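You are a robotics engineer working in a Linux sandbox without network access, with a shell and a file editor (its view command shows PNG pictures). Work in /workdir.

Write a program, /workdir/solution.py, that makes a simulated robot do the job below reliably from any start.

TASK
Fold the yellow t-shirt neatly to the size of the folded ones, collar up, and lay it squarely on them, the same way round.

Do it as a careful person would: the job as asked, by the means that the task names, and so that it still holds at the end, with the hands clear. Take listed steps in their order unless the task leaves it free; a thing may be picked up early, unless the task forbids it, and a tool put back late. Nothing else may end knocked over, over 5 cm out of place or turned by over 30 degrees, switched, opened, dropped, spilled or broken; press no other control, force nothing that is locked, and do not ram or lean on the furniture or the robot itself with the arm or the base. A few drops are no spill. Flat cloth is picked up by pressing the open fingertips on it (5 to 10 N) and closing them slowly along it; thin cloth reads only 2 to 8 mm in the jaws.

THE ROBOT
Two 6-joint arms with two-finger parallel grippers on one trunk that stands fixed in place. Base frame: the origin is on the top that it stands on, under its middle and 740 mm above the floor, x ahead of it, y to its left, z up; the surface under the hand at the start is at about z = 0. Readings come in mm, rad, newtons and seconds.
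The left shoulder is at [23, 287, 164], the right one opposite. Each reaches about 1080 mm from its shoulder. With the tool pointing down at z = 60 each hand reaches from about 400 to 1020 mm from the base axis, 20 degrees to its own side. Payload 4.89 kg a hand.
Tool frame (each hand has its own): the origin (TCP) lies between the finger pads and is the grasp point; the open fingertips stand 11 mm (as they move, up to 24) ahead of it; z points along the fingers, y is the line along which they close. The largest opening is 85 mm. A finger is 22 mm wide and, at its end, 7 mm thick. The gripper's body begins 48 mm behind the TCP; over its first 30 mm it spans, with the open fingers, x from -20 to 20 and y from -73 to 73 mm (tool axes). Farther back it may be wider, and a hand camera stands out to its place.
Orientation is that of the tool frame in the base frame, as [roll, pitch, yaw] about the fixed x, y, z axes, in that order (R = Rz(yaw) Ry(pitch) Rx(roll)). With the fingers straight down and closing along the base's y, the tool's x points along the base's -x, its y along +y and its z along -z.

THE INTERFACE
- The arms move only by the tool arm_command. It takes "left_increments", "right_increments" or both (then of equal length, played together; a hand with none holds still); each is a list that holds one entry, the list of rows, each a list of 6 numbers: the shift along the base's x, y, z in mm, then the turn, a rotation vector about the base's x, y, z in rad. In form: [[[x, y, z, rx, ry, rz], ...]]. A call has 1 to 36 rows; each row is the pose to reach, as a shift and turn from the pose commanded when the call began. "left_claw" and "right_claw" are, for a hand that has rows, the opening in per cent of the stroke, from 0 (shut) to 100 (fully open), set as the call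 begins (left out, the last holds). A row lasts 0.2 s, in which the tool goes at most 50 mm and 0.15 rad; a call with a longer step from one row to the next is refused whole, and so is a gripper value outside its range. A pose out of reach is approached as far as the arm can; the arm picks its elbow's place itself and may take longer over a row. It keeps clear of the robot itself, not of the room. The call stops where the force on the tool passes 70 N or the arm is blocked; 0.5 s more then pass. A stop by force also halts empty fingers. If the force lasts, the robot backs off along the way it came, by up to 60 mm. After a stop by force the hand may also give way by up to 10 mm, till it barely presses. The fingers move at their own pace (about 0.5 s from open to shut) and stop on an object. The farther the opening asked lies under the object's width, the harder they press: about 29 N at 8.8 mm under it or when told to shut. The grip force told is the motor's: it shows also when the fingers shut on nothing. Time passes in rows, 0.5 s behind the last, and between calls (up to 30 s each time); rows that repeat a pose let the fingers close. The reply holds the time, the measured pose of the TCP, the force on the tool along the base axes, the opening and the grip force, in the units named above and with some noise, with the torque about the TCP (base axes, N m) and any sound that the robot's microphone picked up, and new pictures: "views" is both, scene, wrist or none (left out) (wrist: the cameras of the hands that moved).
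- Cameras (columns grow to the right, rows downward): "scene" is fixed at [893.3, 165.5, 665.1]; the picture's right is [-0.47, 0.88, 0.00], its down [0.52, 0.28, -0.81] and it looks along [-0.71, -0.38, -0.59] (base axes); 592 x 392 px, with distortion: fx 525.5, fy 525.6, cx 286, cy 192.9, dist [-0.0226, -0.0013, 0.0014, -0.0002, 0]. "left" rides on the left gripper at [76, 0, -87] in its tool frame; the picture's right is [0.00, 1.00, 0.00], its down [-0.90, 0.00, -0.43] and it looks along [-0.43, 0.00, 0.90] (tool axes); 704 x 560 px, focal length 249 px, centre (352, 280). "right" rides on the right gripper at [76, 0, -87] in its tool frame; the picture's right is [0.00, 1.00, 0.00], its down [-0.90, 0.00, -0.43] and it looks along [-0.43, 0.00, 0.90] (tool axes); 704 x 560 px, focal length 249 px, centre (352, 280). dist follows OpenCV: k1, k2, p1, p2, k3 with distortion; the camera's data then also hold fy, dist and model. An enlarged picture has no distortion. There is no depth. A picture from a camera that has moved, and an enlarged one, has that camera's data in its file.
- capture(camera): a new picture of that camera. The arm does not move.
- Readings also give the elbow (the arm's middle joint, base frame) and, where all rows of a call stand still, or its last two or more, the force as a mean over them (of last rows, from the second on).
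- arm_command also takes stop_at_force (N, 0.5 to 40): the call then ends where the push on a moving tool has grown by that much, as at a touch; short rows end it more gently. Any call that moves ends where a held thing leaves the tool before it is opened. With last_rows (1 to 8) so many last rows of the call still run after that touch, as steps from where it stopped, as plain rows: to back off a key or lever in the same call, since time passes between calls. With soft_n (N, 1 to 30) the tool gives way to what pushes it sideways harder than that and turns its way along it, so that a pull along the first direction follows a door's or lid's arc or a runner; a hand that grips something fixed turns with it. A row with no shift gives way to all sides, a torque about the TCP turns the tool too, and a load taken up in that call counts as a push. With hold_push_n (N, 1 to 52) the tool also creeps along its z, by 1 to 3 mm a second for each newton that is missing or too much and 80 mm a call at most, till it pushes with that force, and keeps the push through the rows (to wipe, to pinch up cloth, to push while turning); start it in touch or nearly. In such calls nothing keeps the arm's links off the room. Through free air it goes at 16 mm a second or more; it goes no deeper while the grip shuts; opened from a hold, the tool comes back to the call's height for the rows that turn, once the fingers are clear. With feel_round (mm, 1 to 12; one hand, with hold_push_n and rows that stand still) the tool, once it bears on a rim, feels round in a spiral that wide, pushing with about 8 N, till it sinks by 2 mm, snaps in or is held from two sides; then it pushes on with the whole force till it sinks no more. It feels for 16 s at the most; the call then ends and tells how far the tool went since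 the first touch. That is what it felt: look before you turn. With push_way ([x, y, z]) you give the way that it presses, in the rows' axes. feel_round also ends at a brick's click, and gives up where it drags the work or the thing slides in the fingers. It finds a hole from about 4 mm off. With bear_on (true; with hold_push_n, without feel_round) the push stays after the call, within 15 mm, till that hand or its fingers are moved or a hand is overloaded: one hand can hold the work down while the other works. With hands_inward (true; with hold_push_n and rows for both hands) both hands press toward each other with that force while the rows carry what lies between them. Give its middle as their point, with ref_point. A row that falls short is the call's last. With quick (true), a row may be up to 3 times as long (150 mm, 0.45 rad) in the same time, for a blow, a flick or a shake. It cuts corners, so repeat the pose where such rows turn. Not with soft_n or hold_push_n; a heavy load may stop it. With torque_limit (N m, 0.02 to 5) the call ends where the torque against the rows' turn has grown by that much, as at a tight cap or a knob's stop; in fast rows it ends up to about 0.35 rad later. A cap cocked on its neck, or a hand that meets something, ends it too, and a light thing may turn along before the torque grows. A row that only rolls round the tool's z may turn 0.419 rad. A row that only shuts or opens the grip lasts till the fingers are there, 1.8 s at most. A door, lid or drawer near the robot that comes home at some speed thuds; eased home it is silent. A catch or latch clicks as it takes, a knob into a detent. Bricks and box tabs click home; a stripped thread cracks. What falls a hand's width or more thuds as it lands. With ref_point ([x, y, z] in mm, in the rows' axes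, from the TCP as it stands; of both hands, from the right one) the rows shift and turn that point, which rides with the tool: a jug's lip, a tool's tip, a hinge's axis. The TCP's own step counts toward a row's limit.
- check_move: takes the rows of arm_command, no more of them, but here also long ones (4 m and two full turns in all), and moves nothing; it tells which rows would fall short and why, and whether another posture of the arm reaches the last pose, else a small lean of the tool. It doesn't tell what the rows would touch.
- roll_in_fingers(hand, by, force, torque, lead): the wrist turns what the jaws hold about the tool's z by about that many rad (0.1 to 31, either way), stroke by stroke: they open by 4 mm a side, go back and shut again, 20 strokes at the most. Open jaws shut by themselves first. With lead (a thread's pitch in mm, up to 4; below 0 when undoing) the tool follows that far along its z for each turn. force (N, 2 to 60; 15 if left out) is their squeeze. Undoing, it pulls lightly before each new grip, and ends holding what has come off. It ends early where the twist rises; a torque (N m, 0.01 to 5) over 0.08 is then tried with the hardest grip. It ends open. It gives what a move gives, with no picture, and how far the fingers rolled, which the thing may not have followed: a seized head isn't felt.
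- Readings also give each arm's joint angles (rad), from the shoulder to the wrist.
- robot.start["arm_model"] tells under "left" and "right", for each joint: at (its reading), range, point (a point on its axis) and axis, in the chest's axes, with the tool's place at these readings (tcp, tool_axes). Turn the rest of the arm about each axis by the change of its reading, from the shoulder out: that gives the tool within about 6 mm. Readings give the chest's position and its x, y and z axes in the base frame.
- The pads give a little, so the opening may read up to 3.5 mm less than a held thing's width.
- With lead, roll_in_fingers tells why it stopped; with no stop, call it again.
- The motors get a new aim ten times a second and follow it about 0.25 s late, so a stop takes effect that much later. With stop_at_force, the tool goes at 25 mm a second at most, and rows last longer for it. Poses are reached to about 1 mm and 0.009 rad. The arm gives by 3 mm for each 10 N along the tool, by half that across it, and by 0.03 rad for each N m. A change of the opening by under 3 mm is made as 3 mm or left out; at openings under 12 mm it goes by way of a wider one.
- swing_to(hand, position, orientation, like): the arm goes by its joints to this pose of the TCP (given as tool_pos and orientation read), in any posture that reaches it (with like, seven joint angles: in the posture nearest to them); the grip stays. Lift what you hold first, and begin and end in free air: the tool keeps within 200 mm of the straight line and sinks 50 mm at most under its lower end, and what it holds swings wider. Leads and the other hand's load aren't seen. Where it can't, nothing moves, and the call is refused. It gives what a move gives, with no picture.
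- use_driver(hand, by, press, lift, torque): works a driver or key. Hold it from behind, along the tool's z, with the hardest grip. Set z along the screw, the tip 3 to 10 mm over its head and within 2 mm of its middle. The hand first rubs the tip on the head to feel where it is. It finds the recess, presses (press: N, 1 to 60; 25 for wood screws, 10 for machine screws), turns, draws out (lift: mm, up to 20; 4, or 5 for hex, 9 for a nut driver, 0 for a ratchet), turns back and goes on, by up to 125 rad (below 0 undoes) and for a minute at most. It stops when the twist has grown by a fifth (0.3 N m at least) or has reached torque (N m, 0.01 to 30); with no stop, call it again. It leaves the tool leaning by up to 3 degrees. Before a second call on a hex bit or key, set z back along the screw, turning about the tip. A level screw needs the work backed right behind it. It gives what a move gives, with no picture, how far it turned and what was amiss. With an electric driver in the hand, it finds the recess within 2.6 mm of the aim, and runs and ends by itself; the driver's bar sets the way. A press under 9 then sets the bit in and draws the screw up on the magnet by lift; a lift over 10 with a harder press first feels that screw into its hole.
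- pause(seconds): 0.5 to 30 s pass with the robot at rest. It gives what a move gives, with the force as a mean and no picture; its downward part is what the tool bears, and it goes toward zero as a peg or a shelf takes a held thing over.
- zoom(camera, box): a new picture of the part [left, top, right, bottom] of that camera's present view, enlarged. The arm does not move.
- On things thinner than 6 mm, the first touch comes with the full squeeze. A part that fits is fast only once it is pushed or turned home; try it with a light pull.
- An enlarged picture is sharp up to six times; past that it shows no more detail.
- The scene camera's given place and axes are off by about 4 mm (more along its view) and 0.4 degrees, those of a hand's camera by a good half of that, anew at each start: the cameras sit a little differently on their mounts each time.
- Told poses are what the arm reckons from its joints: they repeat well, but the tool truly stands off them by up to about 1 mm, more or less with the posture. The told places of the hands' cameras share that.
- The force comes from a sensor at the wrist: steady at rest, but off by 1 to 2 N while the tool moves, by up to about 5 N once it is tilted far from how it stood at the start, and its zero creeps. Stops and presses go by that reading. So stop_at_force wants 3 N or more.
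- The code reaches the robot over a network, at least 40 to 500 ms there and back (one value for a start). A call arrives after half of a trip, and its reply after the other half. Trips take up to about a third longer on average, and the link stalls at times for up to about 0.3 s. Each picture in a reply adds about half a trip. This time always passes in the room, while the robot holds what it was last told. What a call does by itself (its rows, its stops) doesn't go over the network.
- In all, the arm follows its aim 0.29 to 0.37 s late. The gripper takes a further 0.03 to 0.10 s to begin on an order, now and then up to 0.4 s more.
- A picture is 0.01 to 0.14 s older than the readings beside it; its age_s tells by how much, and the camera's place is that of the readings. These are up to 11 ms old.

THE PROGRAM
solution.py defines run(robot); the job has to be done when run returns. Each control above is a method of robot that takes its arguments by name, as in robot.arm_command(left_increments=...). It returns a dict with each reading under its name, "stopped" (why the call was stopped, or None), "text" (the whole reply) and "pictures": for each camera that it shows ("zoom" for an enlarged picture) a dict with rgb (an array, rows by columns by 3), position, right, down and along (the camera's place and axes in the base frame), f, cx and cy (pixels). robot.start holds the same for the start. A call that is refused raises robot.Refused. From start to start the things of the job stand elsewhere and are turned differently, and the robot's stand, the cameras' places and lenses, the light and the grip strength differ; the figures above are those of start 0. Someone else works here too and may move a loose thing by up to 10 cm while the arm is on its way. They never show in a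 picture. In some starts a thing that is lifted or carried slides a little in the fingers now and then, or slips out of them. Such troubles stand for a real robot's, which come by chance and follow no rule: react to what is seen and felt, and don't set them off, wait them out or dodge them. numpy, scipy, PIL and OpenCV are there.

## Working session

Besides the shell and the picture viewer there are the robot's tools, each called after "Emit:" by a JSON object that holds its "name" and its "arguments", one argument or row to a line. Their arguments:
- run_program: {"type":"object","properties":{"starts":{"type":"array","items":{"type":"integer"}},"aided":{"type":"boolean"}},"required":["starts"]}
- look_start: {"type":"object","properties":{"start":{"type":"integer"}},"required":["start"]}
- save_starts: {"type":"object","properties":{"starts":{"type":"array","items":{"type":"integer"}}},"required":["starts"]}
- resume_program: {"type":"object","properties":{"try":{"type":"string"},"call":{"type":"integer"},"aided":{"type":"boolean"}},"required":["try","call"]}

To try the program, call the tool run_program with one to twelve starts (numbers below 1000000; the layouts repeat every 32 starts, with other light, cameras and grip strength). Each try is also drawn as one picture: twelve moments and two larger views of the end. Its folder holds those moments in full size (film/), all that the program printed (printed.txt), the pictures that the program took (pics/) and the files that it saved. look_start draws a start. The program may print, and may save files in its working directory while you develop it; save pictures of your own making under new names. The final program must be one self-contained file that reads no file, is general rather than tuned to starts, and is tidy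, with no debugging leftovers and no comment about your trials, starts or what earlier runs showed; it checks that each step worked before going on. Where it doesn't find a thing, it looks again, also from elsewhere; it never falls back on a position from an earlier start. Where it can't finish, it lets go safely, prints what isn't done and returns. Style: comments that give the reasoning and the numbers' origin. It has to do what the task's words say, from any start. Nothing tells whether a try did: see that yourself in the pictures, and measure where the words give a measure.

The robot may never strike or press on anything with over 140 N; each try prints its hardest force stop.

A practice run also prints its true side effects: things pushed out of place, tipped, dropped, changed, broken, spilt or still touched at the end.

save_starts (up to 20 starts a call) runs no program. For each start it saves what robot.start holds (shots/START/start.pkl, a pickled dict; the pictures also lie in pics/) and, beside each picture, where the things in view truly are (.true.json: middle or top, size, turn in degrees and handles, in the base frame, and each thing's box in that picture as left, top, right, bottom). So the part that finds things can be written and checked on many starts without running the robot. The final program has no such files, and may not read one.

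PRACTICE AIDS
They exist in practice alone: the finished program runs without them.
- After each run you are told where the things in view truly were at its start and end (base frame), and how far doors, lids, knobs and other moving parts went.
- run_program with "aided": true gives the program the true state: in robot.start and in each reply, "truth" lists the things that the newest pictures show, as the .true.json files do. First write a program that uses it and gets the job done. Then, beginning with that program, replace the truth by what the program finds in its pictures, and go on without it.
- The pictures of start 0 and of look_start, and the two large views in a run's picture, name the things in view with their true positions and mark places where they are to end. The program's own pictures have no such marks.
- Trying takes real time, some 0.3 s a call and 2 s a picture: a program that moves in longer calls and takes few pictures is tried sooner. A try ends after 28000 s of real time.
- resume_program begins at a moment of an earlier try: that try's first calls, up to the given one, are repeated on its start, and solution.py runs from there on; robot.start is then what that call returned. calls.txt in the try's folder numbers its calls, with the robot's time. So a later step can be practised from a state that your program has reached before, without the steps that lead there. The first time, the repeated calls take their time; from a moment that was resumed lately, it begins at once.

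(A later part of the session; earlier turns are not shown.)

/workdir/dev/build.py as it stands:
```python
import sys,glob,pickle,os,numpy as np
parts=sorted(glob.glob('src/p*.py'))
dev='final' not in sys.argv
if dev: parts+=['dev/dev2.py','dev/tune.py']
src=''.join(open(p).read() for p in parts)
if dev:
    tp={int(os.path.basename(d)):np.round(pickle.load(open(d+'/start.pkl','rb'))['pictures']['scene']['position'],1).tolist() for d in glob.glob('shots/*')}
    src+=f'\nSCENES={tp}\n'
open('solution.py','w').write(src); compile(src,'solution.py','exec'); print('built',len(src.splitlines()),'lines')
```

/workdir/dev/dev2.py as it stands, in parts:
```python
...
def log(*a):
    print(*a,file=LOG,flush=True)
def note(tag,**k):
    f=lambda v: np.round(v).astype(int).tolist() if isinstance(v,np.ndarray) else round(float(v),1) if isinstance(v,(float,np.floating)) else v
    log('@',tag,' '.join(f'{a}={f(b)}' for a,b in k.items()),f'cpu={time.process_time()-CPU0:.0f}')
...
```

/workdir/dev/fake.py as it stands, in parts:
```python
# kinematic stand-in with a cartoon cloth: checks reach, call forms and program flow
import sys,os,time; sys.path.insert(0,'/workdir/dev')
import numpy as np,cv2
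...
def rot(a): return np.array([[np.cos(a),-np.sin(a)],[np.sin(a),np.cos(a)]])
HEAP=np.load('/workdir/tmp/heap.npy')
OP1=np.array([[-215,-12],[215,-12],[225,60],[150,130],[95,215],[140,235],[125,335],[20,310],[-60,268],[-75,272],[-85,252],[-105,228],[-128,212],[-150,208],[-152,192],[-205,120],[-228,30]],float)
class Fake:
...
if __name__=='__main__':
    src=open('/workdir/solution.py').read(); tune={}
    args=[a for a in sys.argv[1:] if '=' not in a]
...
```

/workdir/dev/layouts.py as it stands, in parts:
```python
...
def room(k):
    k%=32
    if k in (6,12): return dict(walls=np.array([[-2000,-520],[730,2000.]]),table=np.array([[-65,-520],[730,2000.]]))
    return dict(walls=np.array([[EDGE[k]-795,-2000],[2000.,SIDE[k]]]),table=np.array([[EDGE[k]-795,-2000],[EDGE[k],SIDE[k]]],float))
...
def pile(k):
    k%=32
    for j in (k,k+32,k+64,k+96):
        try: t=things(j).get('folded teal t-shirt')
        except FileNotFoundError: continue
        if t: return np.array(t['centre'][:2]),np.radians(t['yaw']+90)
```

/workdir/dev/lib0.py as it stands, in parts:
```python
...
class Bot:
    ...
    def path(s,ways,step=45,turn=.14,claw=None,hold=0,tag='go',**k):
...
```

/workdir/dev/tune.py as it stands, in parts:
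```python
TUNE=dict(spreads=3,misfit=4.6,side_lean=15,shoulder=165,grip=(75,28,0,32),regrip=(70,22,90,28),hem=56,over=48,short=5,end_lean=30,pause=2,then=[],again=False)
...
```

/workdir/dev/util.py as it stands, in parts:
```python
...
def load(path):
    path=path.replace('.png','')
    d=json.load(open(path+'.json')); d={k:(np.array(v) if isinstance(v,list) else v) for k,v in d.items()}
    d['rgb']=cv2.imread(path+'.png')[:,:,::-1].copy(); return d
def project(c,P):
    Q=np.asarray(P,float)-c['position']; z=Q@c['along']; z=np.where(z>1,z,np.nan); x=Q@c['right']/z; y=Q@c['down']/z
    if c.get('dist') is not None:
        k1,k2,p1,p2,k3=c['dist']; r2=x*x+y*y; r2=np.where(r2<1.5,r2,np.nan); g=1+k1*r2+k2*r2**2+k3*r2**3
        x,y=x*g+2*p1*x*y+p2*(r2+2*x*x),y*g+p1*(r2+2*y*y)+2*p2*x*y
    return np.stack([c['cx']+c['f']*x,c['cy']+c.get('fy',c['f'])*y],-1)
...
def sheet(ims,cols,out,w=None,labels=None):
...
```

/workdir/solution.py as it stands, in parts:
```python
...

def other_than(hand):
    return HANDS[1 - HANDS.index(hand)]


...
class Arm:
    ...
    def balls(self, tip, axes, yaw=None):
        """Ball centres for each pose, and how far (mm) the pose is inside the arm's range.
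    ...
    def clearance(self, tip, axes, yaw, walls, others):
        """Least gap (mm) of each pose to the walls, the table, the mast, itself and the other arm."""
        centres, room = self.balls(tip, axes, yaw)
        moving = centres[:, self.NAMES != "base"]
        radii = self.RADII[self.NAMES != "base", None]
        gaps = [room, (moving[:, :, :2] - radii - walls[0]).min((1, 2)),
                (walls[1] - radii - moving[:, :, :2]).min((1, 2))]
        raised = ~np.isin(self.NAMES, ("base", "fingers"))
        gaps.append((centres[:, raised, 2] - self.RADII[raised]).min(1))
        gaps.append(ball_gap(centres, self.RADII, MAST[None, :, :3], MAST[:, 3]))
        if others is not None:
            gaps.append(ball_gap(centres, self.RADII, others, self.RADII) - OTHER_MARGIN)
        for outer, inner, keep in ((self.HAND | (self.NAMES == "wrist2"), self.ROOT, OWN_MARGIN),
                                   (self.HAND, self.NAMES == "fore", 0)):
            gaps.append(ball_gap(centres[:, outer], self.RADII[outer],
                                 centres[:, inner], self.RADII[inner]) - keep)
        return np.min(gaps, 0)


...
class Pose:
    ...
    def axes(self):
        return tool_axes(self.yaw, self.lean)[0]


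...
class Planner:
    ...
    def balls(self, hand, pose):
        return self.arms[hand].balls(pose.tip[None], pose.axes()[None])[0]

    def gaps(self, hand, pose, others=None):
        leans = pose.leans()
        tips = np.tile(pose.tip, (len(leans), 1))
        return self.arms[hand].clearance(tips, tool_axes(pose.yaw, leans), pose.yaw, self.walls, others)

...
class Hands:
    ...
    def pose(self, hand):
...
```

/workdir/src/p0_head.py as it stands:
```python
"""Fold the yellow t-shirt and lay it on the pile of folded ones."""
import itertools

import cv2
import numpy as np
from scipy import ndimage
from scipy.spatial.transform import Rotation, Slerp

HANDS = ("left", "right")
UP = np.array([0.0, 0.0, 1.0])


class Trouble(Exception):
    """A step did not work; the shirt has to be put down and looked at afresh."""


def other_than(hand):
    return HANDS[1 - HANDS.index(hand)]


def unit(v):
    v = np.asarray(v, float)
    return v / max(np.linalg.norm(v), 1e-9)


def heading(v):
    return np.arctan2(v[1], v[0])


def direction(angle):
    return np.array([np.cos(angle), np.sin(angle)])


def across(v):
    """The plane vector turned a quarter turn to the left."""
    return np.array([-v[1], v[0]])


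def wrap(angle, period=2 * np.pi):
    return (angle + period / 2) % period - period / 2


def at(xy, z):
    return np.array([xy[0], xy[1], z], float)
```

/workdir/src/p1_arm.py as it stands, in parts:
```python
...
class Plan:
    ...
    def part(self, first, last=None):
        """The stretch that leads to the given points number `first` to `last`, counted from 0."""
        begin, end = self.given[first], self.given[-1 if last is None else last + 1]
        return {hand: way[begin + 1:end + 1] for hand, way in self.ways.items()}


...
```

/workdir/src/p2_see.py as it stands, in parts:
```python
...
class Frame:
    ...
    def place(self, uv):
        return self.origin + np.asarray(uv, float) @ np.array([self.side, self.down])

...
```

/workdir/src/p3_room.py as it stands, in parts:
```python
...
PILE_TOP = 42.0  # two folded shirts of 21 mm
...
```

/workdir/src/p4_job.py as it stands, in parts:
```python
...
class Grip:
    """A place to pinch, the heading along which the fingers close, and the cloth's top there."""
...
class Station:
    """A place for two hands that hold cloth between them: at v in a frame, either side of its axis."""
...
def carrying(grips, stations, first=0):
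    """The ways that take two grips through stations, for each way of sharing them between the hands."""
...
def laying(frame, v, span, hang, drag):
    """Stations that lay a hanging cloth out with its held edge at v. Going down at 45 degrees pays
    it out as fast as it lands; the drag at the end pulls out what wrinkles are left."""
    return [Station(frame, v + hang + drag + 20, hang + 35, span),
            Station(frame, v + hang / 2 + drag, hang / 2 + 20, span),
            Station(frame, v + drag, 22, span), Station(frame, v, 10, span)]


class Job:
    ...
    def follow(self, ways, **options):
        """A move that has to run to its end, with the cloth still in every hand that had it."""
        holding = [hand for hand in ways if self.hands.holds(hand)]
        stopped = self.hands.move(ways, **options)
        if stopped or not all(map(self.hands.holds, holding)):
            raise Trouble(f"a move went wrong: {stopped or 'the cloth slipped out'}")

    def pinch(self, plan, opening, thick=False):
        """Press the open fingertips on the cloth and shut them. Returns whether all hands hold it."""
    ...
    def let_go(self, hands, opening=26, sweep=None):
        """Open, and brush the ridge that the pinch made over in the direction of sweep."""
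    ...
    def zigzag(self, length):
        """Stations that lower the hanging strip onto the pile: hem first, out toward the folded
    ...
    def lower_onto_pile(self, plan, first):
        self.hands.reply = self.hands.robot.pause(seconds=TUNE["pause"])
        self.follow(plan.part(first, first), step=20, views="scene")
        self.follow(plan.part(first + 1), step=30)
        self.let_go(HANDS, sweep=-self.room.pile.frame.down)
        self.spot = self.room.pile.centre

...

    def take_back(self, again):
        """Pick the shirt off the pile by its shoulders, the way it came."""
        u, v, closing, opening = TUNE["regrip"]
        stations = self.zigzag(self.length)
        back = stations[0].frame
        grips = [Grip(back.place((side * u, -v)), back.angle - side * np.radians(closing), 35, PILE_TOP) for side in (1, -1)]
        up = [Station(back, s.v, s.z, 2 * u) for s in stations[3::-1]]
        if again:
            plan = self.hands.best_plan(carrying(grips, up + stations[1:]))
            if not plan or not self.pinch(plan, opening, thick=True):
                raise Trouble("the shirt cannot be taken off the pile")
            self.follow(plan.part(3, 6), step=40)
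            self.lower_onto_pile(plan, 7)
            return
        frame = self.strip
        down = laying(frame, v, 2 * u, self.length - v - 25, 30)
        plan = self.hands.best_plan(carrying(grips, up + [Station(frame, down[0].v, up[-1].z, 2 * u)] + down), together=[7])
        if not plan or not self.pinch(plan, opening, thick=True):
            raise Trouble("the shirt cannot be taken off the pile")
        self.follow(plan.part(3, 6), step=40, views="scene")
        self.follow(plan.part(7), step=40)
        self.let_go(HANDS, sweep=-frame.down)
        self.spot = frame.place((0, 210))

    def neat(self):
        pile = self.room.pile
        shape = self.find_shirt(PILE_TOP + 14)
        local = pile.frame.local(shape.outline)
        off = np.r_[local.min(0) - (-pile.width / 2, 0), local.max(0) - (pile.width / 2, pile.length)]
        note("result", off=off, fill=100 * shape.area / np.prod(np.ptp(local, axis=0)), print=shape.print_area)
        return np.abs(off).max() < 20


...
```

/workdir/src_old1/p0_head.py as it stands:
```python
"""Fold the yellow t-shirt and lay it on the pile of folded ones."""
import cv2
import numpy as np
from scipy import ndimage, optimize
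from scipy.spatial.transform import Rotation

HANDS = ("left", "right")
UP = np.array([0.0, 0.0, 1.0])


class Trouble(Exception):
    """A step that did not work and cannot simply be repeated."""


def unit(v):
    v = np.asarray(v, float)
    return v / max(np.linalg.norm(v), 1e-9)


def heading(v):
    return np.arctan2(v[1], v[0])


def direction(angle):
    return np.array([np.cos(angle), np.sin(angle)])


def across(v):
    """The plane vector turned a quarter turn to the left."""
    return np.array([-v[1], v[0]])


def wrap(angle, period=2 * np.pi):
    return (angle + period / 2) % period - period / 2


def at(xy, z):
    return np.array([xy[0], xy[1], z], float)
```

```bash
cd /workdir && cat > dev/why.py <<'E'
# why is a plan refused: prints per-point gaps of the last best_plan call that failed
import sys,os; sys.path.insert(0,'/workdir/dev')
import numpy as np, fake, io, contextlib
src=open('/workdir/solution.py').read(); os.chdir('/workdir/tmp')
g={}; exec(compile(src,'solution.py','exec'),g)
for a in sys.argv[2:]: g['TUNE'].update(eval('dict('+a+')'))
H=g['Hands']; bp=H.best_plan
def parts(pl,h,p,o):
    arm=pl.arms[h]; A=g['Arm']; c,room=arm.balls(p.tip[None],p.axes()[None],p.yaw); bg=g['ball_gap']; M=g['MAST']
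    mv=c[:,A.NAMES!='base']; r=A.RADII[A.NAMES!='base',None]; up=~np.isin(A.NAMES,('base','fingers')); ou=A.HAND|(A.NAMES=='wrist2')
    d=dict(reach=room[0],wall=min((mv[:,:,:2]-r-pl.walls[0]).min(),(pl.walls[1]-r-mv[:,:,:2]).min()),table=(c[:,up,2]-A.RADII[up]).min(),mast=bg(c,A.RADII,M[None,:,:3],M[:,3])[0],other=bg(c,A.RADII,o,A.RADII)[0]-12,own=bg(c[:,ou],A.RADII[ou],c[:,A.ROOT],A.RADII[A.ROOT])[0]-32)
    return ' '.join(f'{k}={v:.0f}' for k,v in d.items() if v<16)
def best_plan(self,options,together=()):
    options=list(options); plans=[]; pl=self.plan
    def spy(*a): plans.append(pl(*a)); return plans[-1]
    self.plan=spy; p=bp(self,options,together); del self.plan
    if p is None and sys._getframe(1).f_code.co_name!='lay_out':
        print('FAILED in',sys._getframe(1).f_code.co_name,'options',len(options),'gaps',[round(q.gap) for q in plans],'pile',np.round(JOB[0].room.pile.centre),round(np.degrees(JOB[0].room.pile.frame.angle)),'walls',self.planner.walls.tolist())
        if plans:
            q=max(plans,key=lambda q:q.gap); hs=list(q.ways)
            for i in range(len(q.ways[hs[0]])):
                P={h:(q.ways[h][i] if h in hs else self.pose(h)) for h in g['HANDS']}
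                t=[parts(self.planner,h,P[h],self.planner.balls(g['other_than'](h),P[g['other_than'](h)])) for h in hs]
                if any(t): print('  ',i,q.given.index(i)-1 if i in q.given else '',*[f"{h[0]} {np.round(P[h].tip).astype(int).tolist()} y{np.degrees(P[h].yaw):.0f} l{np.round(np.degrees(P[h].lean)).astype(int).tolist()} {x} |" for h,x in zip(hs,t)])
        else:
            for ways in options:
                for h,w in ways.items():
                    for turn in (-1,0,1,2,-2): print('  ',h,turn,round(np.degrees(w[0].yaw)+180*turn),[round(self.planner.gaps(h,g['Pose'](p.tip,p.yaw+np.pi*turn,p.lean,p.wish)).max()) for p in w])
    return p
H.best_plan=best_plan
JOB=[]; ji=g['Job'].__init__
def init(s,r): ji(s,r); JOB.append(s)
g['Job'].__init__=init
g['run'](fake.Fake(int(sys.argv[1]),g))
E
export OMP_NUM_THREADS=1; (python3 dev/why.py 0 > tmp/o1; python3 dev/why.py 13 >> tmp/o1) & (python3 dev/why.py 15 > tmp/o2;python3 dev/why.py 24 >> tmp/o2) ; wait; cat tmp/o1 tmp/o2 | cut -c1-170
```

```text
FAILED in take_back options 1 gaps [] pile [279. 293.] 32 walls [[-220.0, -900.0], [2000.0, 524.0]]
   left -1 32 [41, -38, -60, 41, 41, 32, 29, 41, 41, 41, 41, 41]
   left 0 212 [-56, -75, -75, -24, -16, 8, 19, -471, -471, -338, -205, -187]
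   left 1 392 [-284, -1017, -1017, -294, -530, -372, -357, -1413, -1413, -1281, -1147, -1130]
   left 2 572 [-591, -1960, -1960, -1236, -1473, -859, -644, -2355, -2355, -2223, -2090, -2072]
   left -2 -148 [41, -31, -26, 41, 41, 32, 29, 41, 41, 41, 41, 41]
   right -1 -148 [4, -146, -146, 13, 15, 9, 7, 82, 81, 99, 60, 53]
   right 0 32 [96, 94, 90, 97, 96, 97, 96, 70, 76, 100, 71, 59]
   right 1 212 [88, 88, 88, 88, 78, 88, 87, 31, 27, 67, 7, 3]
   right 2 392 [-642, -825, -825, -684, -707, -667, -656, -816, -816, -856, -873, -875]
   right -2 -328 [-938, -1088, -1088, -929, -922, -934, -936, -45, -45, -506, -672, -686]
not done: the shirt cannot be taken off the pile
FAILED in take_back options 1 gaps [3, -4, -3, -5] pile [372. 292.] 6 walls [[-220.0, -900.0], [2000.0, 524.0]]
   8 1 l [269, 342, 91] y-84 l[24, 2] wall=3 | r [282, 222, 91] y96 l[28, 3]  |
not done: the shirt cannot be taken off the pile
FAILED in take_back options 1 gaps [] pile [300. 351.] 11 walls [[-220.0, -900.0], [2000.0, 524.0]]
   left -1 11 [41, -19, -25, 41, 41, 34, 38, 41, 41, 41, 41, 41]
   left 0 191 [-12, -9, -8, -6, 6, 18, 26, -544, -544, -405, -187, -146]
   left 1 371 [-140, -603, -603, -231, -572, -167, -146, -1486, -1486, -1347, -1129, -1089]
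   left 2 551 [-1024, -1545, -1545, -1174, -1514, -621, -1064, -2429, -2429, -2290, -2072, -2031]
   left -2 -169 [41, -130, -130, 41, 41, 34, 38, 41, 41, 41, 41, 41]
   right -1 -169 [-143, -239, -239, -111, -79, -130, -139, 88, 89, 100, 70, 58]
   right 0 11 [95, 95, 89, 96, 97, 96, 94, 88, 89, 100, 71, 59]
   right 1 191 [95, 95, 89, 96, 97, 96, 94, 7, 3, 40, -3, -15]
   right 2 371 [-524, -681, -681, -571, -604, -547, -534, -914, -914, -903, -898, -897]
   right -2 -349 [-1085, -1182, -1182, -1053, -1021, -1073, -1082, -58, -58, -534, -670, -680]
not done: the shirt cannot be taken off the pile
FAILED in take_back options 1 gaps [1] pile [365. 287.] 2 walls [[-220.0, -900.0], [2000.0, 524.0]]
   8 1 l [274, 354, 91] y2 l[-1, 24] wall=3 other=2 | r [279, 214, 89] y2 l[0, -12] other=2 |
   9 2 l [274, 354, 48] y2 l[-1, 20] wall=6 other=1 | r [279, 214, 47] y2 l[1, -16] other=1 |
not done: the shirt cannot be taken off the pile
```

```bash
cd /workdir && python3 - <<'E'
s=open('src/p4_job.py').read()
i=s.index('    def take_back(self'); j=s.index('    def neat(self')
s=s[:i]+'''    def take_back(self, again):
        """Pick the shirt off the pile by its shoulders, the way it came."""
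        stations, frame = self.zigzag(self.length), self.strip
        back = stations[0].frame
        for u, v, closing, opening in [TUNE["regrip"], (76, 28, 0, 26), (78, 28, 90, 26), (76, 28, -45, 26), (76, 28, 45, 26), (82, 40, 90, 26)]:
            grips = [Grip(back.place((side * u, -v)), back.angle - side * np.radians(closing), 35, PILE_TOP) for side in (1, -1)]
            up = [Station(back, s.v, s.z, 2 * u, s.wish) for s in stations[3::-1]]
            down = laying(frame, v, 2 * u, self.length - v - 25, 30)
            then = stations[1:] if again else [Station(frame, down[0].v, up[-1].z, 2 * u)] + down
            plan = self.hands.best_plan(carrying(grips, up + then), together=[7])
            if plan:
                break
        note("regrip", g=(u, v, closing, opening), again=again)
        if not plan or not self.pinch(plan, opening, thick=True):
            raise Trouble("the shirt cannot be taken off the pile")
        self.follow(plan.part(3, 6), step=40)
        if again:
            self.lower_onto_pile(plan, 7)
            return
        self.follow(plan.part(7), step=40)
        self.let_go(HANDS, sweep=-frame.down)
        self.spot = frame.place((0, 210))

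'''+s[j:]
open('src/p4_job.py','w').write(s)
E
python3 dev/build.py; export OMP_NUM_THREADS=1; (python3 dev/fake.py 0  8 9 13  > tmp/o1 & python3 dev/fake.py 15 21 24  > tmp/o2; wait; cat tmp/o1 tmp/o2|cut -c1-220); grep -h "@ regrip" tmp/f{0,8,9,13,15,21,24}/log.txt
```

```text
built 1342 lines
0 AB 18s sim 219 ['222', '224'] cost 0.4 0.7 0.3 0.4 0.9 X X X X 1.4 1.2 X X X X 1.4 ['@ result off=[0, 11, 1, 2] fill=99.5 print=0.0 cpu=18']
8 AB 15s sim 228 ['222', '225'] cost 0.6 0.7 0.4 0.6 0.9 1.4 X X 1.6 1.1 ['@ result off=[-1, 11, 1, 1] fill=99.7 print=0.0 cpu=15']
9 AB 18s sim 229 ['222', '210'] cost 0.4 0.7 0.5 0.4 1.1 X X X X 1.4 1.0 X X X X 1.0 ['@ result off=[-1, 12, 1, 2] fill=99.6 print=0.0 cpu=18']
13 AB 18s sim 217 ['222', '225'] cost 0.4 0.4 0.3 0.6 0.6 X 0.6 X 0.6 0.6 ['@ result off=[-1, 11, 1, 2] fill=99.7 print=0.0 cpu=18']
15 AB 13s sim 226 ['222', '240'] cost 0.4 0.3 0.1 1.1 0.9 X X X X 1.9 0.9 X X X X 2.1 ['@ result off=[-1, 11, 1, 2] fill=99.5 print=0.0 cpu=13']
21 AB 14s sim 128 ['222', '225'] cost 0.8 0.4 0.3 0.6 0.9 X X X X X X ['@ trouble why=the shirt cannot be taken off the pile cpu=14']
24 AB 22s sim 232 ['222', '225'] cost 0.9 0.6 0.4 0.6 0.8 X 1.6 0.8 1.8 ['@ result off=[-1, 11, 1, 2] fill=99.8 print=0.0 cpu=22']
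@ regrip g=(76, 28, 45, 26) again=False cpu=11
@ regrip g=(76, 28, 45, 26) again=True cpu=15
@ regrip g=(70, 22, 90, 28) again=True cpu=12
@ regrip g=(78, 28, 90, 26) again=False cpu=13
@ regrip g=(76, 28, 45, 26) again=False cpu=12
@ regrip g=(76, 28, 45, 26) again=True cpu=16
@ regrip g=(76, 28, 0, 26) again=True cpu=12
@ regrip g=(76, 28, 0, 26) again=False cpu=16
@ regrip g=(76, 28, 45, 26) again=False cpu=10
@ regrip g=(76, 28, 45, 26) again=True cpu=12
@ regrip g=(82, 40, 90, 26) again=False cpu=14
@ regrip g=(76, 28, 0, 26) again=False cpu=20
@ regrip g=(70, 22, 90, 28) again=True cpu=21
```

Emit:
{"name": "run_program", "arguments": {
  "starts": [0,1,7,8,9,13,15,19,21,24,26,29]
}}

```text
start 0: the program ran to its end; ended at 309 s after 99 calls; force stops 0; side effects: none; picture: runs/017_start0/film.png
truly, at the start (base frame, mm): yellow t-shirt middle [361.0, -59.0, 26.0], its own corners (two of the hem, then the upper outer ends) [[344.0, -52.0, 1.0], [374.0, -111.0, 1.0], [393.0, -149.0, 5.0], [300.0, 18.0, 1.0]], the middle of its top edge [353.0, -174.0, 1.0], 24% lying open; folded teal t-shirt middle [279.0, 293.0, 31.0], turned 122.0 degrees; folded blue t-shirt middle [274.0, 288.0, 10.0], turned 120.0 degrees
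truly, at the end (base frame, mm): yellow t-shirt middle [338.0, 338.0, 58.0], its own corners (two of the hem, then the upper outer ends) [[425.0, 249.0, 9.0], [317.0, 236.0, 55.0], [301.0, 456.0, 23.0], [336.0, 411.0, 46.0]], the middle of its top edge [240.0, 320.0, 68.0], 32% lying open

start 1: the program ran to its end; ended at 86 s after 32 calls; force stops 0; side effects: none; picture: runs/017_start1/film.png
truly, at the start (base frame, mm): yellow t-shirt middle [243.0, 7.0, 26.0], its own corners (two of the hem, then the upper outer ends) [[224.0, 6.0, 1.0], [279.0, -32.0, 1.0], [314.0, -55.0, 5.0], [152.0, 46.0, 1.0]], the middle of its top edge [292.0, -97.0, 1.0], 24% lying open; folded teal t-shirt middle [338.0, 373.0, 31.0], turned 104.0 degrees; folded blue t-shirt middle [328.0, 360.0, 10.0], turned 101.0 degrees
truly, at the end (base frame, mm): yellow t-shirt middle [255.0, 115.0, 25.0], its own corners (two of the hem, then the upper outer ends) [[112.0, 92.0, 2.0], [388.0, 134.0, 2.0], [482.0, 112.0, 4.0], [37.0, 87.0, 1.0]], the middle of its top edge [266.0, 62.0, 2.0], 29% lying open
not done: a move went wrong: stopped in row 29 (left hand): the arm was blocked (arm near the other arm); the commanded pose is now the measured one

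start 7: the program ran to its end; ended at 182 s after 70 calls; force stops 0; side effects: none; picture: runs/017_start7/film.png
truly, at the start (base frame, mm): yellow t-shirt middle [360.0, -27.0, 26.0], its own corners (two of the hem, then the upper outer ends) [[342.0, -25.0, 1.0], [388.0, -73.0, 1.0], [417.0, -103.0, 5.0], [279.0, 30.0, 1.0]], the middle of its top edge [386.0, -139.0, 1.0], 24% lying open; folded teal t-shirt middle [412.0, 228.0, 31.0], turned 98.0 degrees; folded blue t-shirt middle [400.0, 218.0, 10.0], turned 96.0 degrees
truly, at the end (base frame, mm): yellow t-shirt middle [420.0, 234.0, 53.0], its own corners (two of the hem, then the upper outer ends) [[326.0, 173.0, 48.0], [317.0, 346.0, 15.0], [413.0, 224.0, 46.0], [413.0, 192.0, 49.0]], the middle of its top edge [319.0, 208.0, 43.0], 30% lying open
not done: the shirt cannot be taken off the pile

start 8: the program ran to its end; ended at 104 s after 42 calls; force stops 0; side effects: none; picture: runs/017_start8/film.png
truly, at the start (base frame, mm): yellow t-shirt middle [299.0, -2.0, 26.0], its own corners (two of the hem, then the upper outer ends) [[282.0, 4.0, 1.0], [317.0, -53.0, 1.0], [339.0, -89.0, 5.0], [232.0, 70.0, 1.0]], the middle of its top edge [302.0, -117.0, 1.0], 24% lying open; folded teal t-shirt middle [287.0, 251.0, 31.0], turned 85.0 degrees; folded blue t-shirt middle [278.0, 253.0, 10.0], turned 82.0 degrees
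truly, at the end (base frame, mm): yellow t-shirt middle [264.0, -89.0, 5.0], its own corners (two of the hem, then the upper outer ends) [[216.0, -339.0, 2.0], [9.0, -157.0, 8.0], [169.0, 146.0, 3.0], [479.0, -159.0, 12.0]], the middle of its top edge [398.0, 47.0, 2.0], 92% lying open; folded teal t-shirt middle [287.0, 251.0, 31.0], turned 85.0 degrees; folded blue t-shirt middle [278.0, 253.0, 10.0], turned 82.0 degrees
not done: the shirt does not come to lie flat

start 9: the program ran to its end; ended at 234 s after 87 calls; force stops 0; side effects: none; picture: runs/017_start9/film.png
truly, at the start (base frame, mm): yellow t-shirt middle [309.0, -103.0, 26.0], its own corners (two of the hem, then the upper outer ends) [[291.0, -100.0, 1.0], [334.0, -151.0, 1.0], [361.0, -183.0, 5.0], [232.0, -42.0, 1.0]], the middle of its top edge [329.0, -217.0, 1.0], 24% lying open
truly, at the end (base frame, mm): yellow t-shirt middle [362.0, -112.0, 15.0], its own corners (two of the hem, then the upper outer ends) [[233.0, -240.0, 1.0], [221.0, -184.0, 2.0], [325.0, -43.0, 3.0], [435.0, -146.0, 5.0]], the middle of its top edge [482.0, -48.0, 19.0], 40% lying open; folded teal t-shirt middle [275.0, 279.0, 31.0], turned 114.0 degrees; folded blue t-shirt middle [267.0, 272.0, 10.0], turned 111.0 degrees
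not done: the shirt does not lie where it should

start 13: the program ran to its end; ended at 362 s after 115 calls; force stops 0; side effects: none; picture: runs/017_start13/film.png
truly, at the start (base frame, mm): yellow t-shirt middle [302.0, -30.0, 26.0], its own corners (two of the hem, then the upper outer ends) [[283.0, -30.0, 1.0], [334.0, -73.0, 1.0], [366.0, -100.0, 5.0], [215.0, 18.0, 1.0]], the middle of its top edge [340.0, -139.0, 1.0], 24% lying open; folded teal t-shirt middle [372.0, 292.0, 31.0], turned 96.0 degrees; folded blue t-shirt middle [360.0, 284.0, 10.0], turned 93.0 degrees
truly, at the end (base frame, mm): yellow t-shirt middle [382.0, 293.0, 56.0], its own corners (two of the hem, then the upper outer ends) [[339.0, 180.0, 3.0], [399.0, 290.0, 45.0], [404.0, 429.0, 1.0], [433.0, 187.0, 38.0]], the middle of its top edge [280.0, 292.0, 51.0], 31% lying open

start 15: the program ran to its end; ended at 267 s after 99 calls; force stops 0; side effects: none; picture: runs/017_start15/film.png
truly, at the start (base frame, mm): yellow t-shirt middle [370.0, -73.0, 26.0], its own corners (two of the hem, then the upper outer ends) [[353.0, -66.0, 1.0], [385.0, -124.0, 1.0], [406.0, -161.0, 5.0], [306.0, 3.0, 1.0]], the middle of its top edge [367.0, -188.0, 1.0], 24% lying open; folded teal t-shirt middle [300.0, 351.0, 31.0], turned 101.0 degrees; folded blue t-shirt middle [290.0, 339.0, 10.0], turned 98.0 degrees
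truly, at the end (base frame, mm): yellow t-shirt middle [315.0, -3.0, 11.0], its own corners (two of the hem, then the upper outer ends) [[294.0, -218.0, 16.0], [205.0, -124.0, 2.0], [265.0, 17.0, 26.0], [342.0, -21.0, 19.0]], the middle of its top edge [362.0, 73.0, 24.0], 49% lying open; folded teal t-shirt middle [301.0, 351.0, 31.0], turned 101.0 degrees; folded blue t-shirt middle [290.0, 339.0, 10.0], turned 98.0 degrees
not done: a side cannot be folded in

start 19: the program ran to its end; ended at 256 s after 94 calls; force stops 0; side effects: none; picture: runs/017_start19/film.png
truly, at the start (base frame, mm): yellow t-shirt middle [310.0, -84.0, 26.0], its own corners (two of the hem, then the upper outer ends) [[293.0, -74.0, 1.0], [317.0, -137.0, 1.0], [332.0, -176.0, 5.0], [258.0, 0.0, 1.0]], the middle of its top edge [289.0, -197.0, 1.0], 24% lying open; folded teal t-shirt middle [371.0, 338.0, 31.0], turned 80.0 degrees; folded blue t-shirt middle [361.0, 340.0, 10.0], turned 77.0 degrees
truly, at the end (base frame, mm): yellow t-shirt middle [350.0, -17.0, 14.0], its own corners (two of the hem, then the upper outer ends) [[239.0, -42.0, 15.0], [319.0, 33.0, 27.0], [268.0, 75.0, 8.0], [448.0, -156.0, 5.0]], the middle of its top edge [427.0, 41.0, 7.0], 44% lying open; folded teal t-shirt middle [370.0, 338.0, 31.0], turned 80.0 degrees; folded blue t-shirt middle [361.0, 340.0, 10.0], turned 77.0 degrees
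not done: the shirt does not lie where it should

start 21: the program ran to its end; ended at 109 s after 42 calls; force stops 0; side effects: none; picture: runs/017_start21/film.png
truly, at the start (base frame, mm): yellow t-shirt middle [284.0, 16.0, 26.0], its own corners (two of the hem, then the upper outer ends) [[268.0, 27.0, 1.0], [287.0, -37.0, 1.0], [300.0, -77.0, 5.0], [238.0, 104.0, 1.0]], the middle of its top edge [256.0, -95.0, 1.0], 24% lying open; folded teal t-shirt middle [317.0, 385.0, 31.0], turned 95.0 degrees; folded blue t-shirt middle [305.0, 377.0, 10.0], turned 92.0 degrees
truly, at the end (base frame, mm): yellow t-shirt middle [336.0, -89.0, 5.0], its own corners (two of the hem, then the upper outer ends) [[298.0, -335.0, 2.0], [79.0, -150.0, 6.0], [236.0, 134.0, 2.0], [563.0, -141.0, 12.0]], the middle of its top edge [469.0, 44.0, 2.0], 90% lying open; folded teal t-shirt middle [317.0, 385.0, 31.0], turned 95.0 degrees; folded blue t-shirt middle [305.0, 377.0, 10.0], turned 92.0 degrees
not done: the shirt does not come to lie flat

start 24: the program ran to its end; ended at 133 s after 42 calls; force stops 0; side effects: none; picture: runs/017_start24/film.png
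truly, at the start (base frame, mm): yellow t-shirt middle [211.0, -81.0, 26.0], its own corners (two of the hem, then the upper outer ends) [[192.0, -77.0, 1.0], [234.0, -129.0, 1.0], [260.0, -162.0, 5.0], [135.0, -17.0, 1.0]], the middle of its top edge [226.0, -195.0, 1.0], 24% lying open; folded teal t-shirt middle [365.0, 287.0, 31.0], turned 92.0 degrees; folded blue t-shirt middle [355.0, 282.0, 10.0], turned 89.0 degrees
truly, at the end (base frame, mm): yellow t-shirt middle [343.0, -174.0, 7.0], its own corners (two of the hem, then the upper outer ends) [[132.0, -200.0, 12.0], [299.0, 50.0, 7.0], [456.0, -16.0, 7.0], [284.0, -403.0, 18.0]], the middle of its top edge [296.0, -163.0, 2.0], 61% lying open; folded teal t-shirt middle [365.0, 287.0, 31.0], turned 92.0 degrees; folded blue t-shirt middle [355.0, 282.0, 10.0], turned 89.0 degrees
not done: the shirt does not come to lie flat

start 26: the program ran to its end; ended at 181 s after 70 calls; force stops 0; side effects: none; picture: runs/017_start26/film.png
truly, at the start (base frame, mm): yellow t-shirt middle [318.0, -45.0, 26.0], its own corners (two of the hem, then the upper outer ends) [[303.0, -33.0, 1.0], [316.0, -99.0, 1.0], [324.0, -140.0, 5.0], [280.0, 46.0, 1.0]], the middle of its top edge [279.0, -154.0, 1.0], 24% lying open; folded teal t-shirt middle [282.0, 238.0, 31.0], turned 67.0 degrees; folded blue t-shirt middle [273.0, 233.0, 10.0], turned 65.0 degrees
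truly, at the end (base frame, mm): yellow t-shirt middle [278.0, 251.0, 51.0], its own corners (two of the hem, then the upper outer ends) [[173.0, 201.0, 43.0], [300.0, 403.0, 11.0], [249.0, 287.0, 53.0], [271.0, 252.0, 53.0]], the middle of its top edge [227.0, 280.0, 73.0], 32% lying open
not done: the shirt cannot be taken off the pile

start 29: the program ran to its end; ended at 281 s after 108 calls; force stops 0; side effects: none; picture: runs/017_start29/film.png
truly, at the start (base frame, mm): yellow t-shirt middle [301.0, 23.0, 26.0], its own corners (two of the hem, then the upper outer ends) [[282.0, 27.0, 1.0], [324.0, -25.0, 1.0], [350.0, -58.0, 5.0], [225.0, 87.0, 1.0]], the middle of its top edge [317.0, -91.0, 1.0], 24% lying open; folded teal t-shirt middle [306.0, 251.0, 31.0], turned 101.0 degrees; folded blue t-shirt middle [295.0, 239.0, 10.0], turned 99.0 degrees
truly, at the end (base frame, mm): yellow t-shirt middle [368.0, -97.0, 8.0], its own corners (two of the hem, then the upper outer ends) [[205.0, -233.0, 11.0], [167.0, -142.0, 18.0], [426.0, -71.0, 13.0], [470.0, -89.0, 14.0]], the middle of its top edge [535.0, -12.0, 2.0], 59% lying open; folded teal t-shirt middle [306.0, 251.0, 31.0], turned 102.0 degrees; folded blue t-shirt middle [295.0, 239.0, 10.0], turned 99.0 degrees
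not done: a side cannot be folded in
```

```bash
cd /workdir; for k in 0 1 7 8 9 13 15 19 21 24 26 29; do echo "== $k $(grep -h '^variant' runs/017_start$k/log.txt | grep -o "shoulder.*'regrip" | cut -c1-50)"; grep -h -E "^@ (spread|strip|result|regrip|back|trouble)" runs/017_start$k/log.txt | sed 's/ cpu=.*//; s/ at=.*//' | cut -c3-110; done; python3 dev/mont.py 017 0,1,7,8,9,13,15,19,21,24,26,29 5 w=250 half=290 cols=6
```

```text
== 0 shoulder': 165, 'grip': (75, 28, 0, 32), 'regrip
spread area=34444.0 misfit=237.3 print=0.0
spread area=117784.0 misfit=0.8 print=0.0
spread area=138512.0 misfit=1.7 print=0.0
strip length=426.0 widths=[[-83, 91], [-88, 90], [-92, 93], [-93, 94]]
result off=[11, -15, 77, -11] fill=66.0 print=872.0
regrip g=(76, 28, 45, 26) again=False
back misfit=3.3 area=68392.0
strip length=372.8 widths=[[-98, 90], [-89, 109], [-83, 107], [64, 77]]
result off=[-23, 4, 28, 0] fill=76.0 print=768.0
regrip g=(76, 28, 45, 26) again=True
result off=[-25, 34, 38, 53] fill=70.4 print=0.0
== 1 shoulder': 180, 'grip': (75, 28, 0, 32), 'regrip
spread area=34516.0 misfit=235.5 print=0.0
spread area=106880.0 misfit=4.7 print=0.0
trouble why=a move went wrong: stopped in row 29 (left hand): the arm was blocked (arm near the other arm); 
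== 7 shoulder': 195, 'grip': (75, 28, 0, 32), 'regrip
spread area=33952.0 misfit=237.5 print=0.0
spread area=112092.0 misfit=1.0 print=0.0
spread area=134164.0 misfit=1.4 print=0.0
strip length=410.4 widths=[[-85, 93], [-89, 94], [-97, 94], [-101, 84]]
result off=[3, -9, 41, -10] fill=78.7 print=640.0
regrip g=(72, 24, 0, 24) again=False
trouble why=the shirt cannot be taken off the pile
== 8 shoulder': 180, 'grip': (62, 40, 0, 32), 'regrip
spread area=34344.0 misfit=237.3 print=0.0
spread area=113512.0 misfit=0.7 print=0.0
spread area=135200.0 misfit=3.3 print=0.0
trouble why=the shirt does not come to lie flat
== 9 shoulder': 195, 'grip': (62, 40, 0, 32), 'regrip
spread area=33940.0 misfit=237.6 print=0.0
spread area=115220.0 misfit=1.3 print=0.0
spread area=137748.0 misfit=1.8 print=0.0
strip length=424.4 widths=[[-91, 89], [-92, 90], [-97, 93], [-102, 93]]
result off=[8, -15, 51, 3] fill=70.8 print=772.0
regrip g=(76, 28, 45, 26) again=False
back misfit=3.7 area=62596.0
trouble why=the shirt does not lie where it should
== 13 shoulder': 165, 'grip': (70, 36, 0, 44), 'regrip
spread area=34520.0 misfit=237.4 print=0.0
spread area=114124.0 misfit=0.8 print=0.0
spread area=136256.0 misfit=0.8 print=0.0
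strip length=424.5 widths=[[-90, 94], [-94, 91], [-94, 94], [-95, 100]]
result off=[3, -17, 51, -5] fill=74.1 print=724.0
regrip g=(76, 28, 0, 26) again=True
result off=[-26, 12, 36, 6] fill=83.3 print=3260.0
regrip g=(76, 28, 0, 26) again=False
back misfit=2.3 area=83364.0
strip length=392.6 widths=[[-85, 91], [-110, 114], [-111, 105], [-85, 92]]
result off=[-25, 4, 48, -15] fill=74.3 print=512.0
== 15 shoulder': 180, 'grip': (70, 36, 0, 44), 'regrip
spread area=33636.0 misfit=237.3 print=0.0
spread area=114020.0 misfit=1.0 print=0.0
spread area=139168.0 misfit=1.0 print=0.0
strip length=422.7 widths=[[-80, 84], [-84, 86], [-88, 92], [-92, 100]]
result off=[-8, -12, -1, -3] fill=79.5 print=788.0
regrip g=(76, 28, 45, 26) again=False
back misfit=3.5 area=69744.0
trouble why=a side cannot be folded in
== 19 shoulder': 195, 'grip': (74, 34, -30, 36), 'regrip
spread area=33804.0 misfit=237.8 print=0.0
spread area=110096.0 misfit=1.0 print=0.0
spread area=141604.0 misfit=1.2 print=0.0
strip length=426.6 widths=[[-90, 94], [-92, 91], [-97, 90], [-98, 94]]
result off=[-13, -13, 45, -4] fill=82.4 print=3212.0
regrip g=(76, 30, 0, 32) again=True
result off=[-43, 10, 46, 2] fill=79.9 print=2960.0
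regrip g=(76, 30, 0, 32) again=False
back misfit=2.7 area=64204.0
trouble why=the shirt does not lie where it should
== 21 shoulder': 180, 'grip': (74, 34, -30, 36), 'regrip
spread area=34896.0 misfit=237.1 print=0.0
spread area=108180.0 misfit=1.7 print=0.0
spread area=135724.0 misfit=3.4 print=0.0
trouble why=the shirt does not come to lie flat
== 24 shoulder': 180, 'grip': (75, 28, 0, 32), 'regrip
spread area=34240.0 misfit=237.4 print=0.0
spread area=96316.0 misfit=6.4 print=0.0
spread area=107288.0 misfit=3.6 print=0.0
trouble why=the shirt does not come to lie flat
== 26 shoulder': 150, 'grip': (80, 46, 90, 30), 'regrip
spread area=34508.0 misfit=237.4 print=0.0
spread area=110620.0 misfit=1.6 print=0.0
spread area=136176.0 misfit=1.0 print=0.0
strip length=432.0 widths=[[-83, 91], [-87, 91], [-91, 92], [-95, 98]]
result off=[-15, 1, 60, -22] fill=78.8 print=2356.0
regrip g=(70, 22, 90, 28) again=False
trouble why=the shirt cannot be taken off the pile
== 29 shoulder': 195, 'grip': (80, 46, 90, 30), 'regrip
spread area=35072.0 misfit=235.1 print=0.0
spread area=115908.0 misfit=1.0 print=0.0
spread area=138864.0 misfit=1.9 print=0.0
strip length=415.5 widths=[[-84, 96], [-90, 98], [-93, 102], [-95, 98]]
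result off=[-37, 0, 30, -15] fill=85.0 print=2964.0
regrip g=(62, 14, 90, 22) again=False
back misfit=2.1 area=96544.0
trouble why=a side cannot be folded in
```

View /workdir/tmp/a.png

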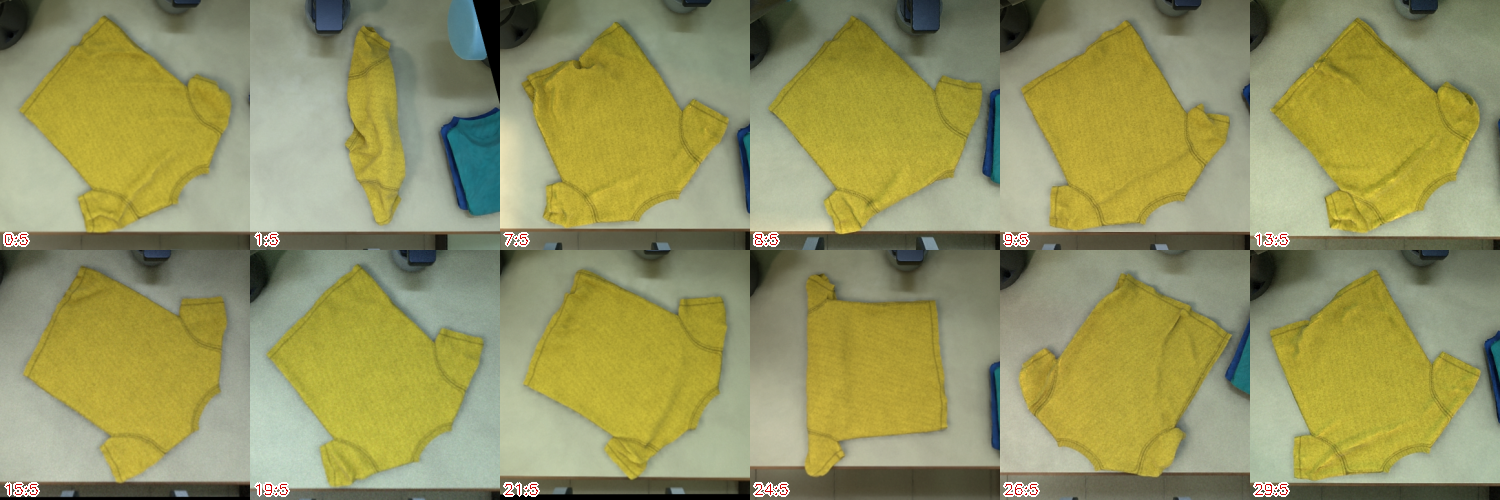

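```bash
cd /workdir && python3 dev/mont.py 017 0,7,9,13,15,19,26,29 9 w=370 half=190 z=50 cols=4
```

```text
(no output)
```

View /workdir/tmp/a.png

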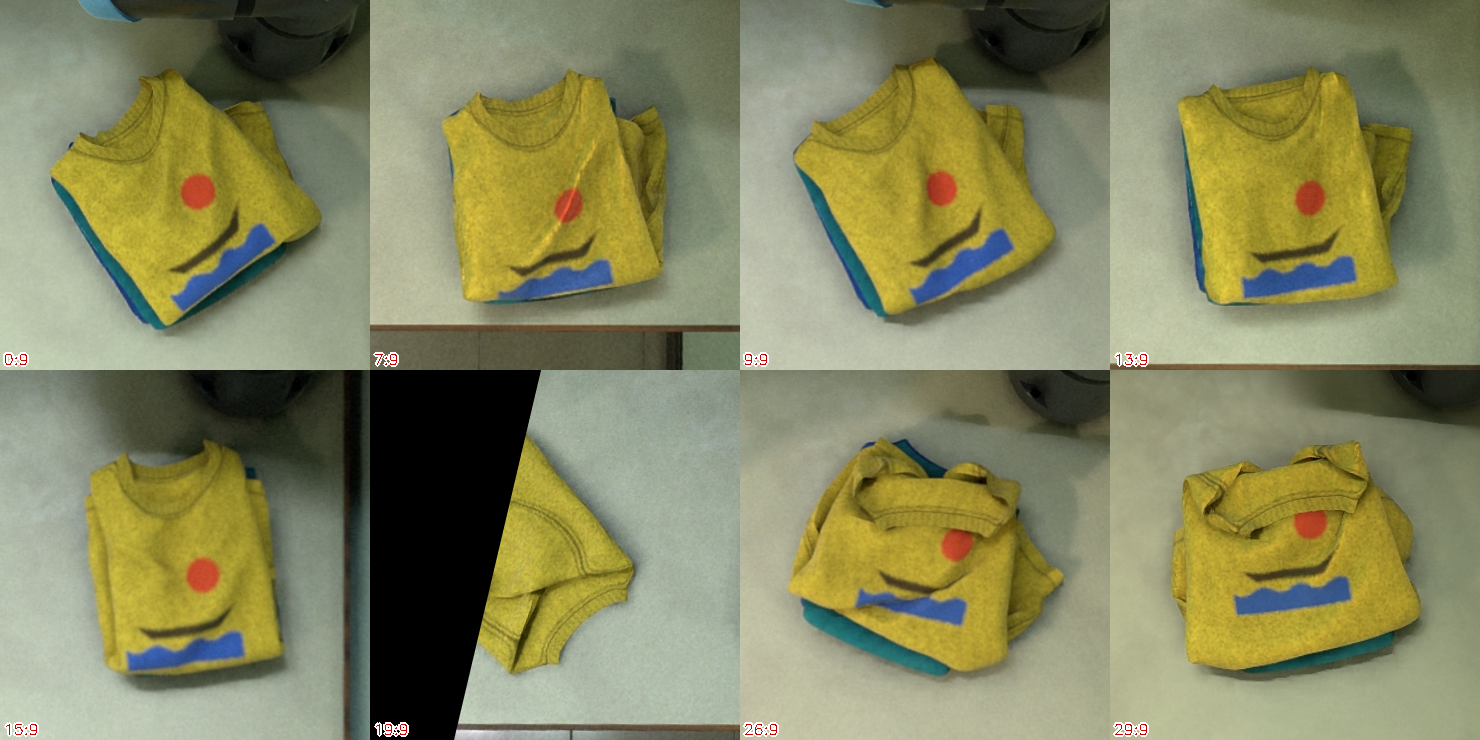

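```bash
cd /workdir && cat > dev/scenes.py <<'E'
import sys; sys.path.insert(0,'dev')
from util import *
import layouts as LY
run=sys.argv[1]; ks=sys.argv[2].split(','); idx=[int(i) for i in sys.argv[3].split(',')]; w=int(sys.argv[4]) if len(sys.argv)>4 else 260; ims=[];lab=[]
for k in ks:
    ps=[p for p in sorted(glob.glob(f'runs/{run}_start{k}/pics/*scene.png')) if '/000_' not in p]
    l=[l for l in open(f'runs/{run.split("+")[0]}_start{k}/log.txt') if l.startswith('@ room')]
    pc=eval(l[0].split('pile=')[1].split(' angle')[0]) if l else LY.pile(int(k))[0]
    for i in idx:
        if not -len(ps)<=i<len(ps): ims.append(np.zeros((w,w,3),np.uint8)); lab.append(k); continue
        c=load(ps[i]); P=np.r_[pc,190.]; uv=project(c,P[None])[0]; r=int(260*c['f']/np.linalg.norm(P-c['position']))
        im=cv2.getRectSubPix(c['rgb'],(2*r,2*r),tuple(map(float,uv))); im=cv2.resize(im,(w,w),interpolation=cv2.INTER_CUBIC)
        ims.append(np.clip(im*(220/max(np.percentile(im,97),1)),0,255).astype(np.uint8)); lab.append(f'{k}:{i}')
sheet(ims,int(sys.argv[5]) if len(sys.argv)>5 else 4,'tmp/a.png',labels=lab)
E
python3 dev/scenes.py 017 0,7,9,13,15,19,26,29 0 370
```

```text
(no output)
```

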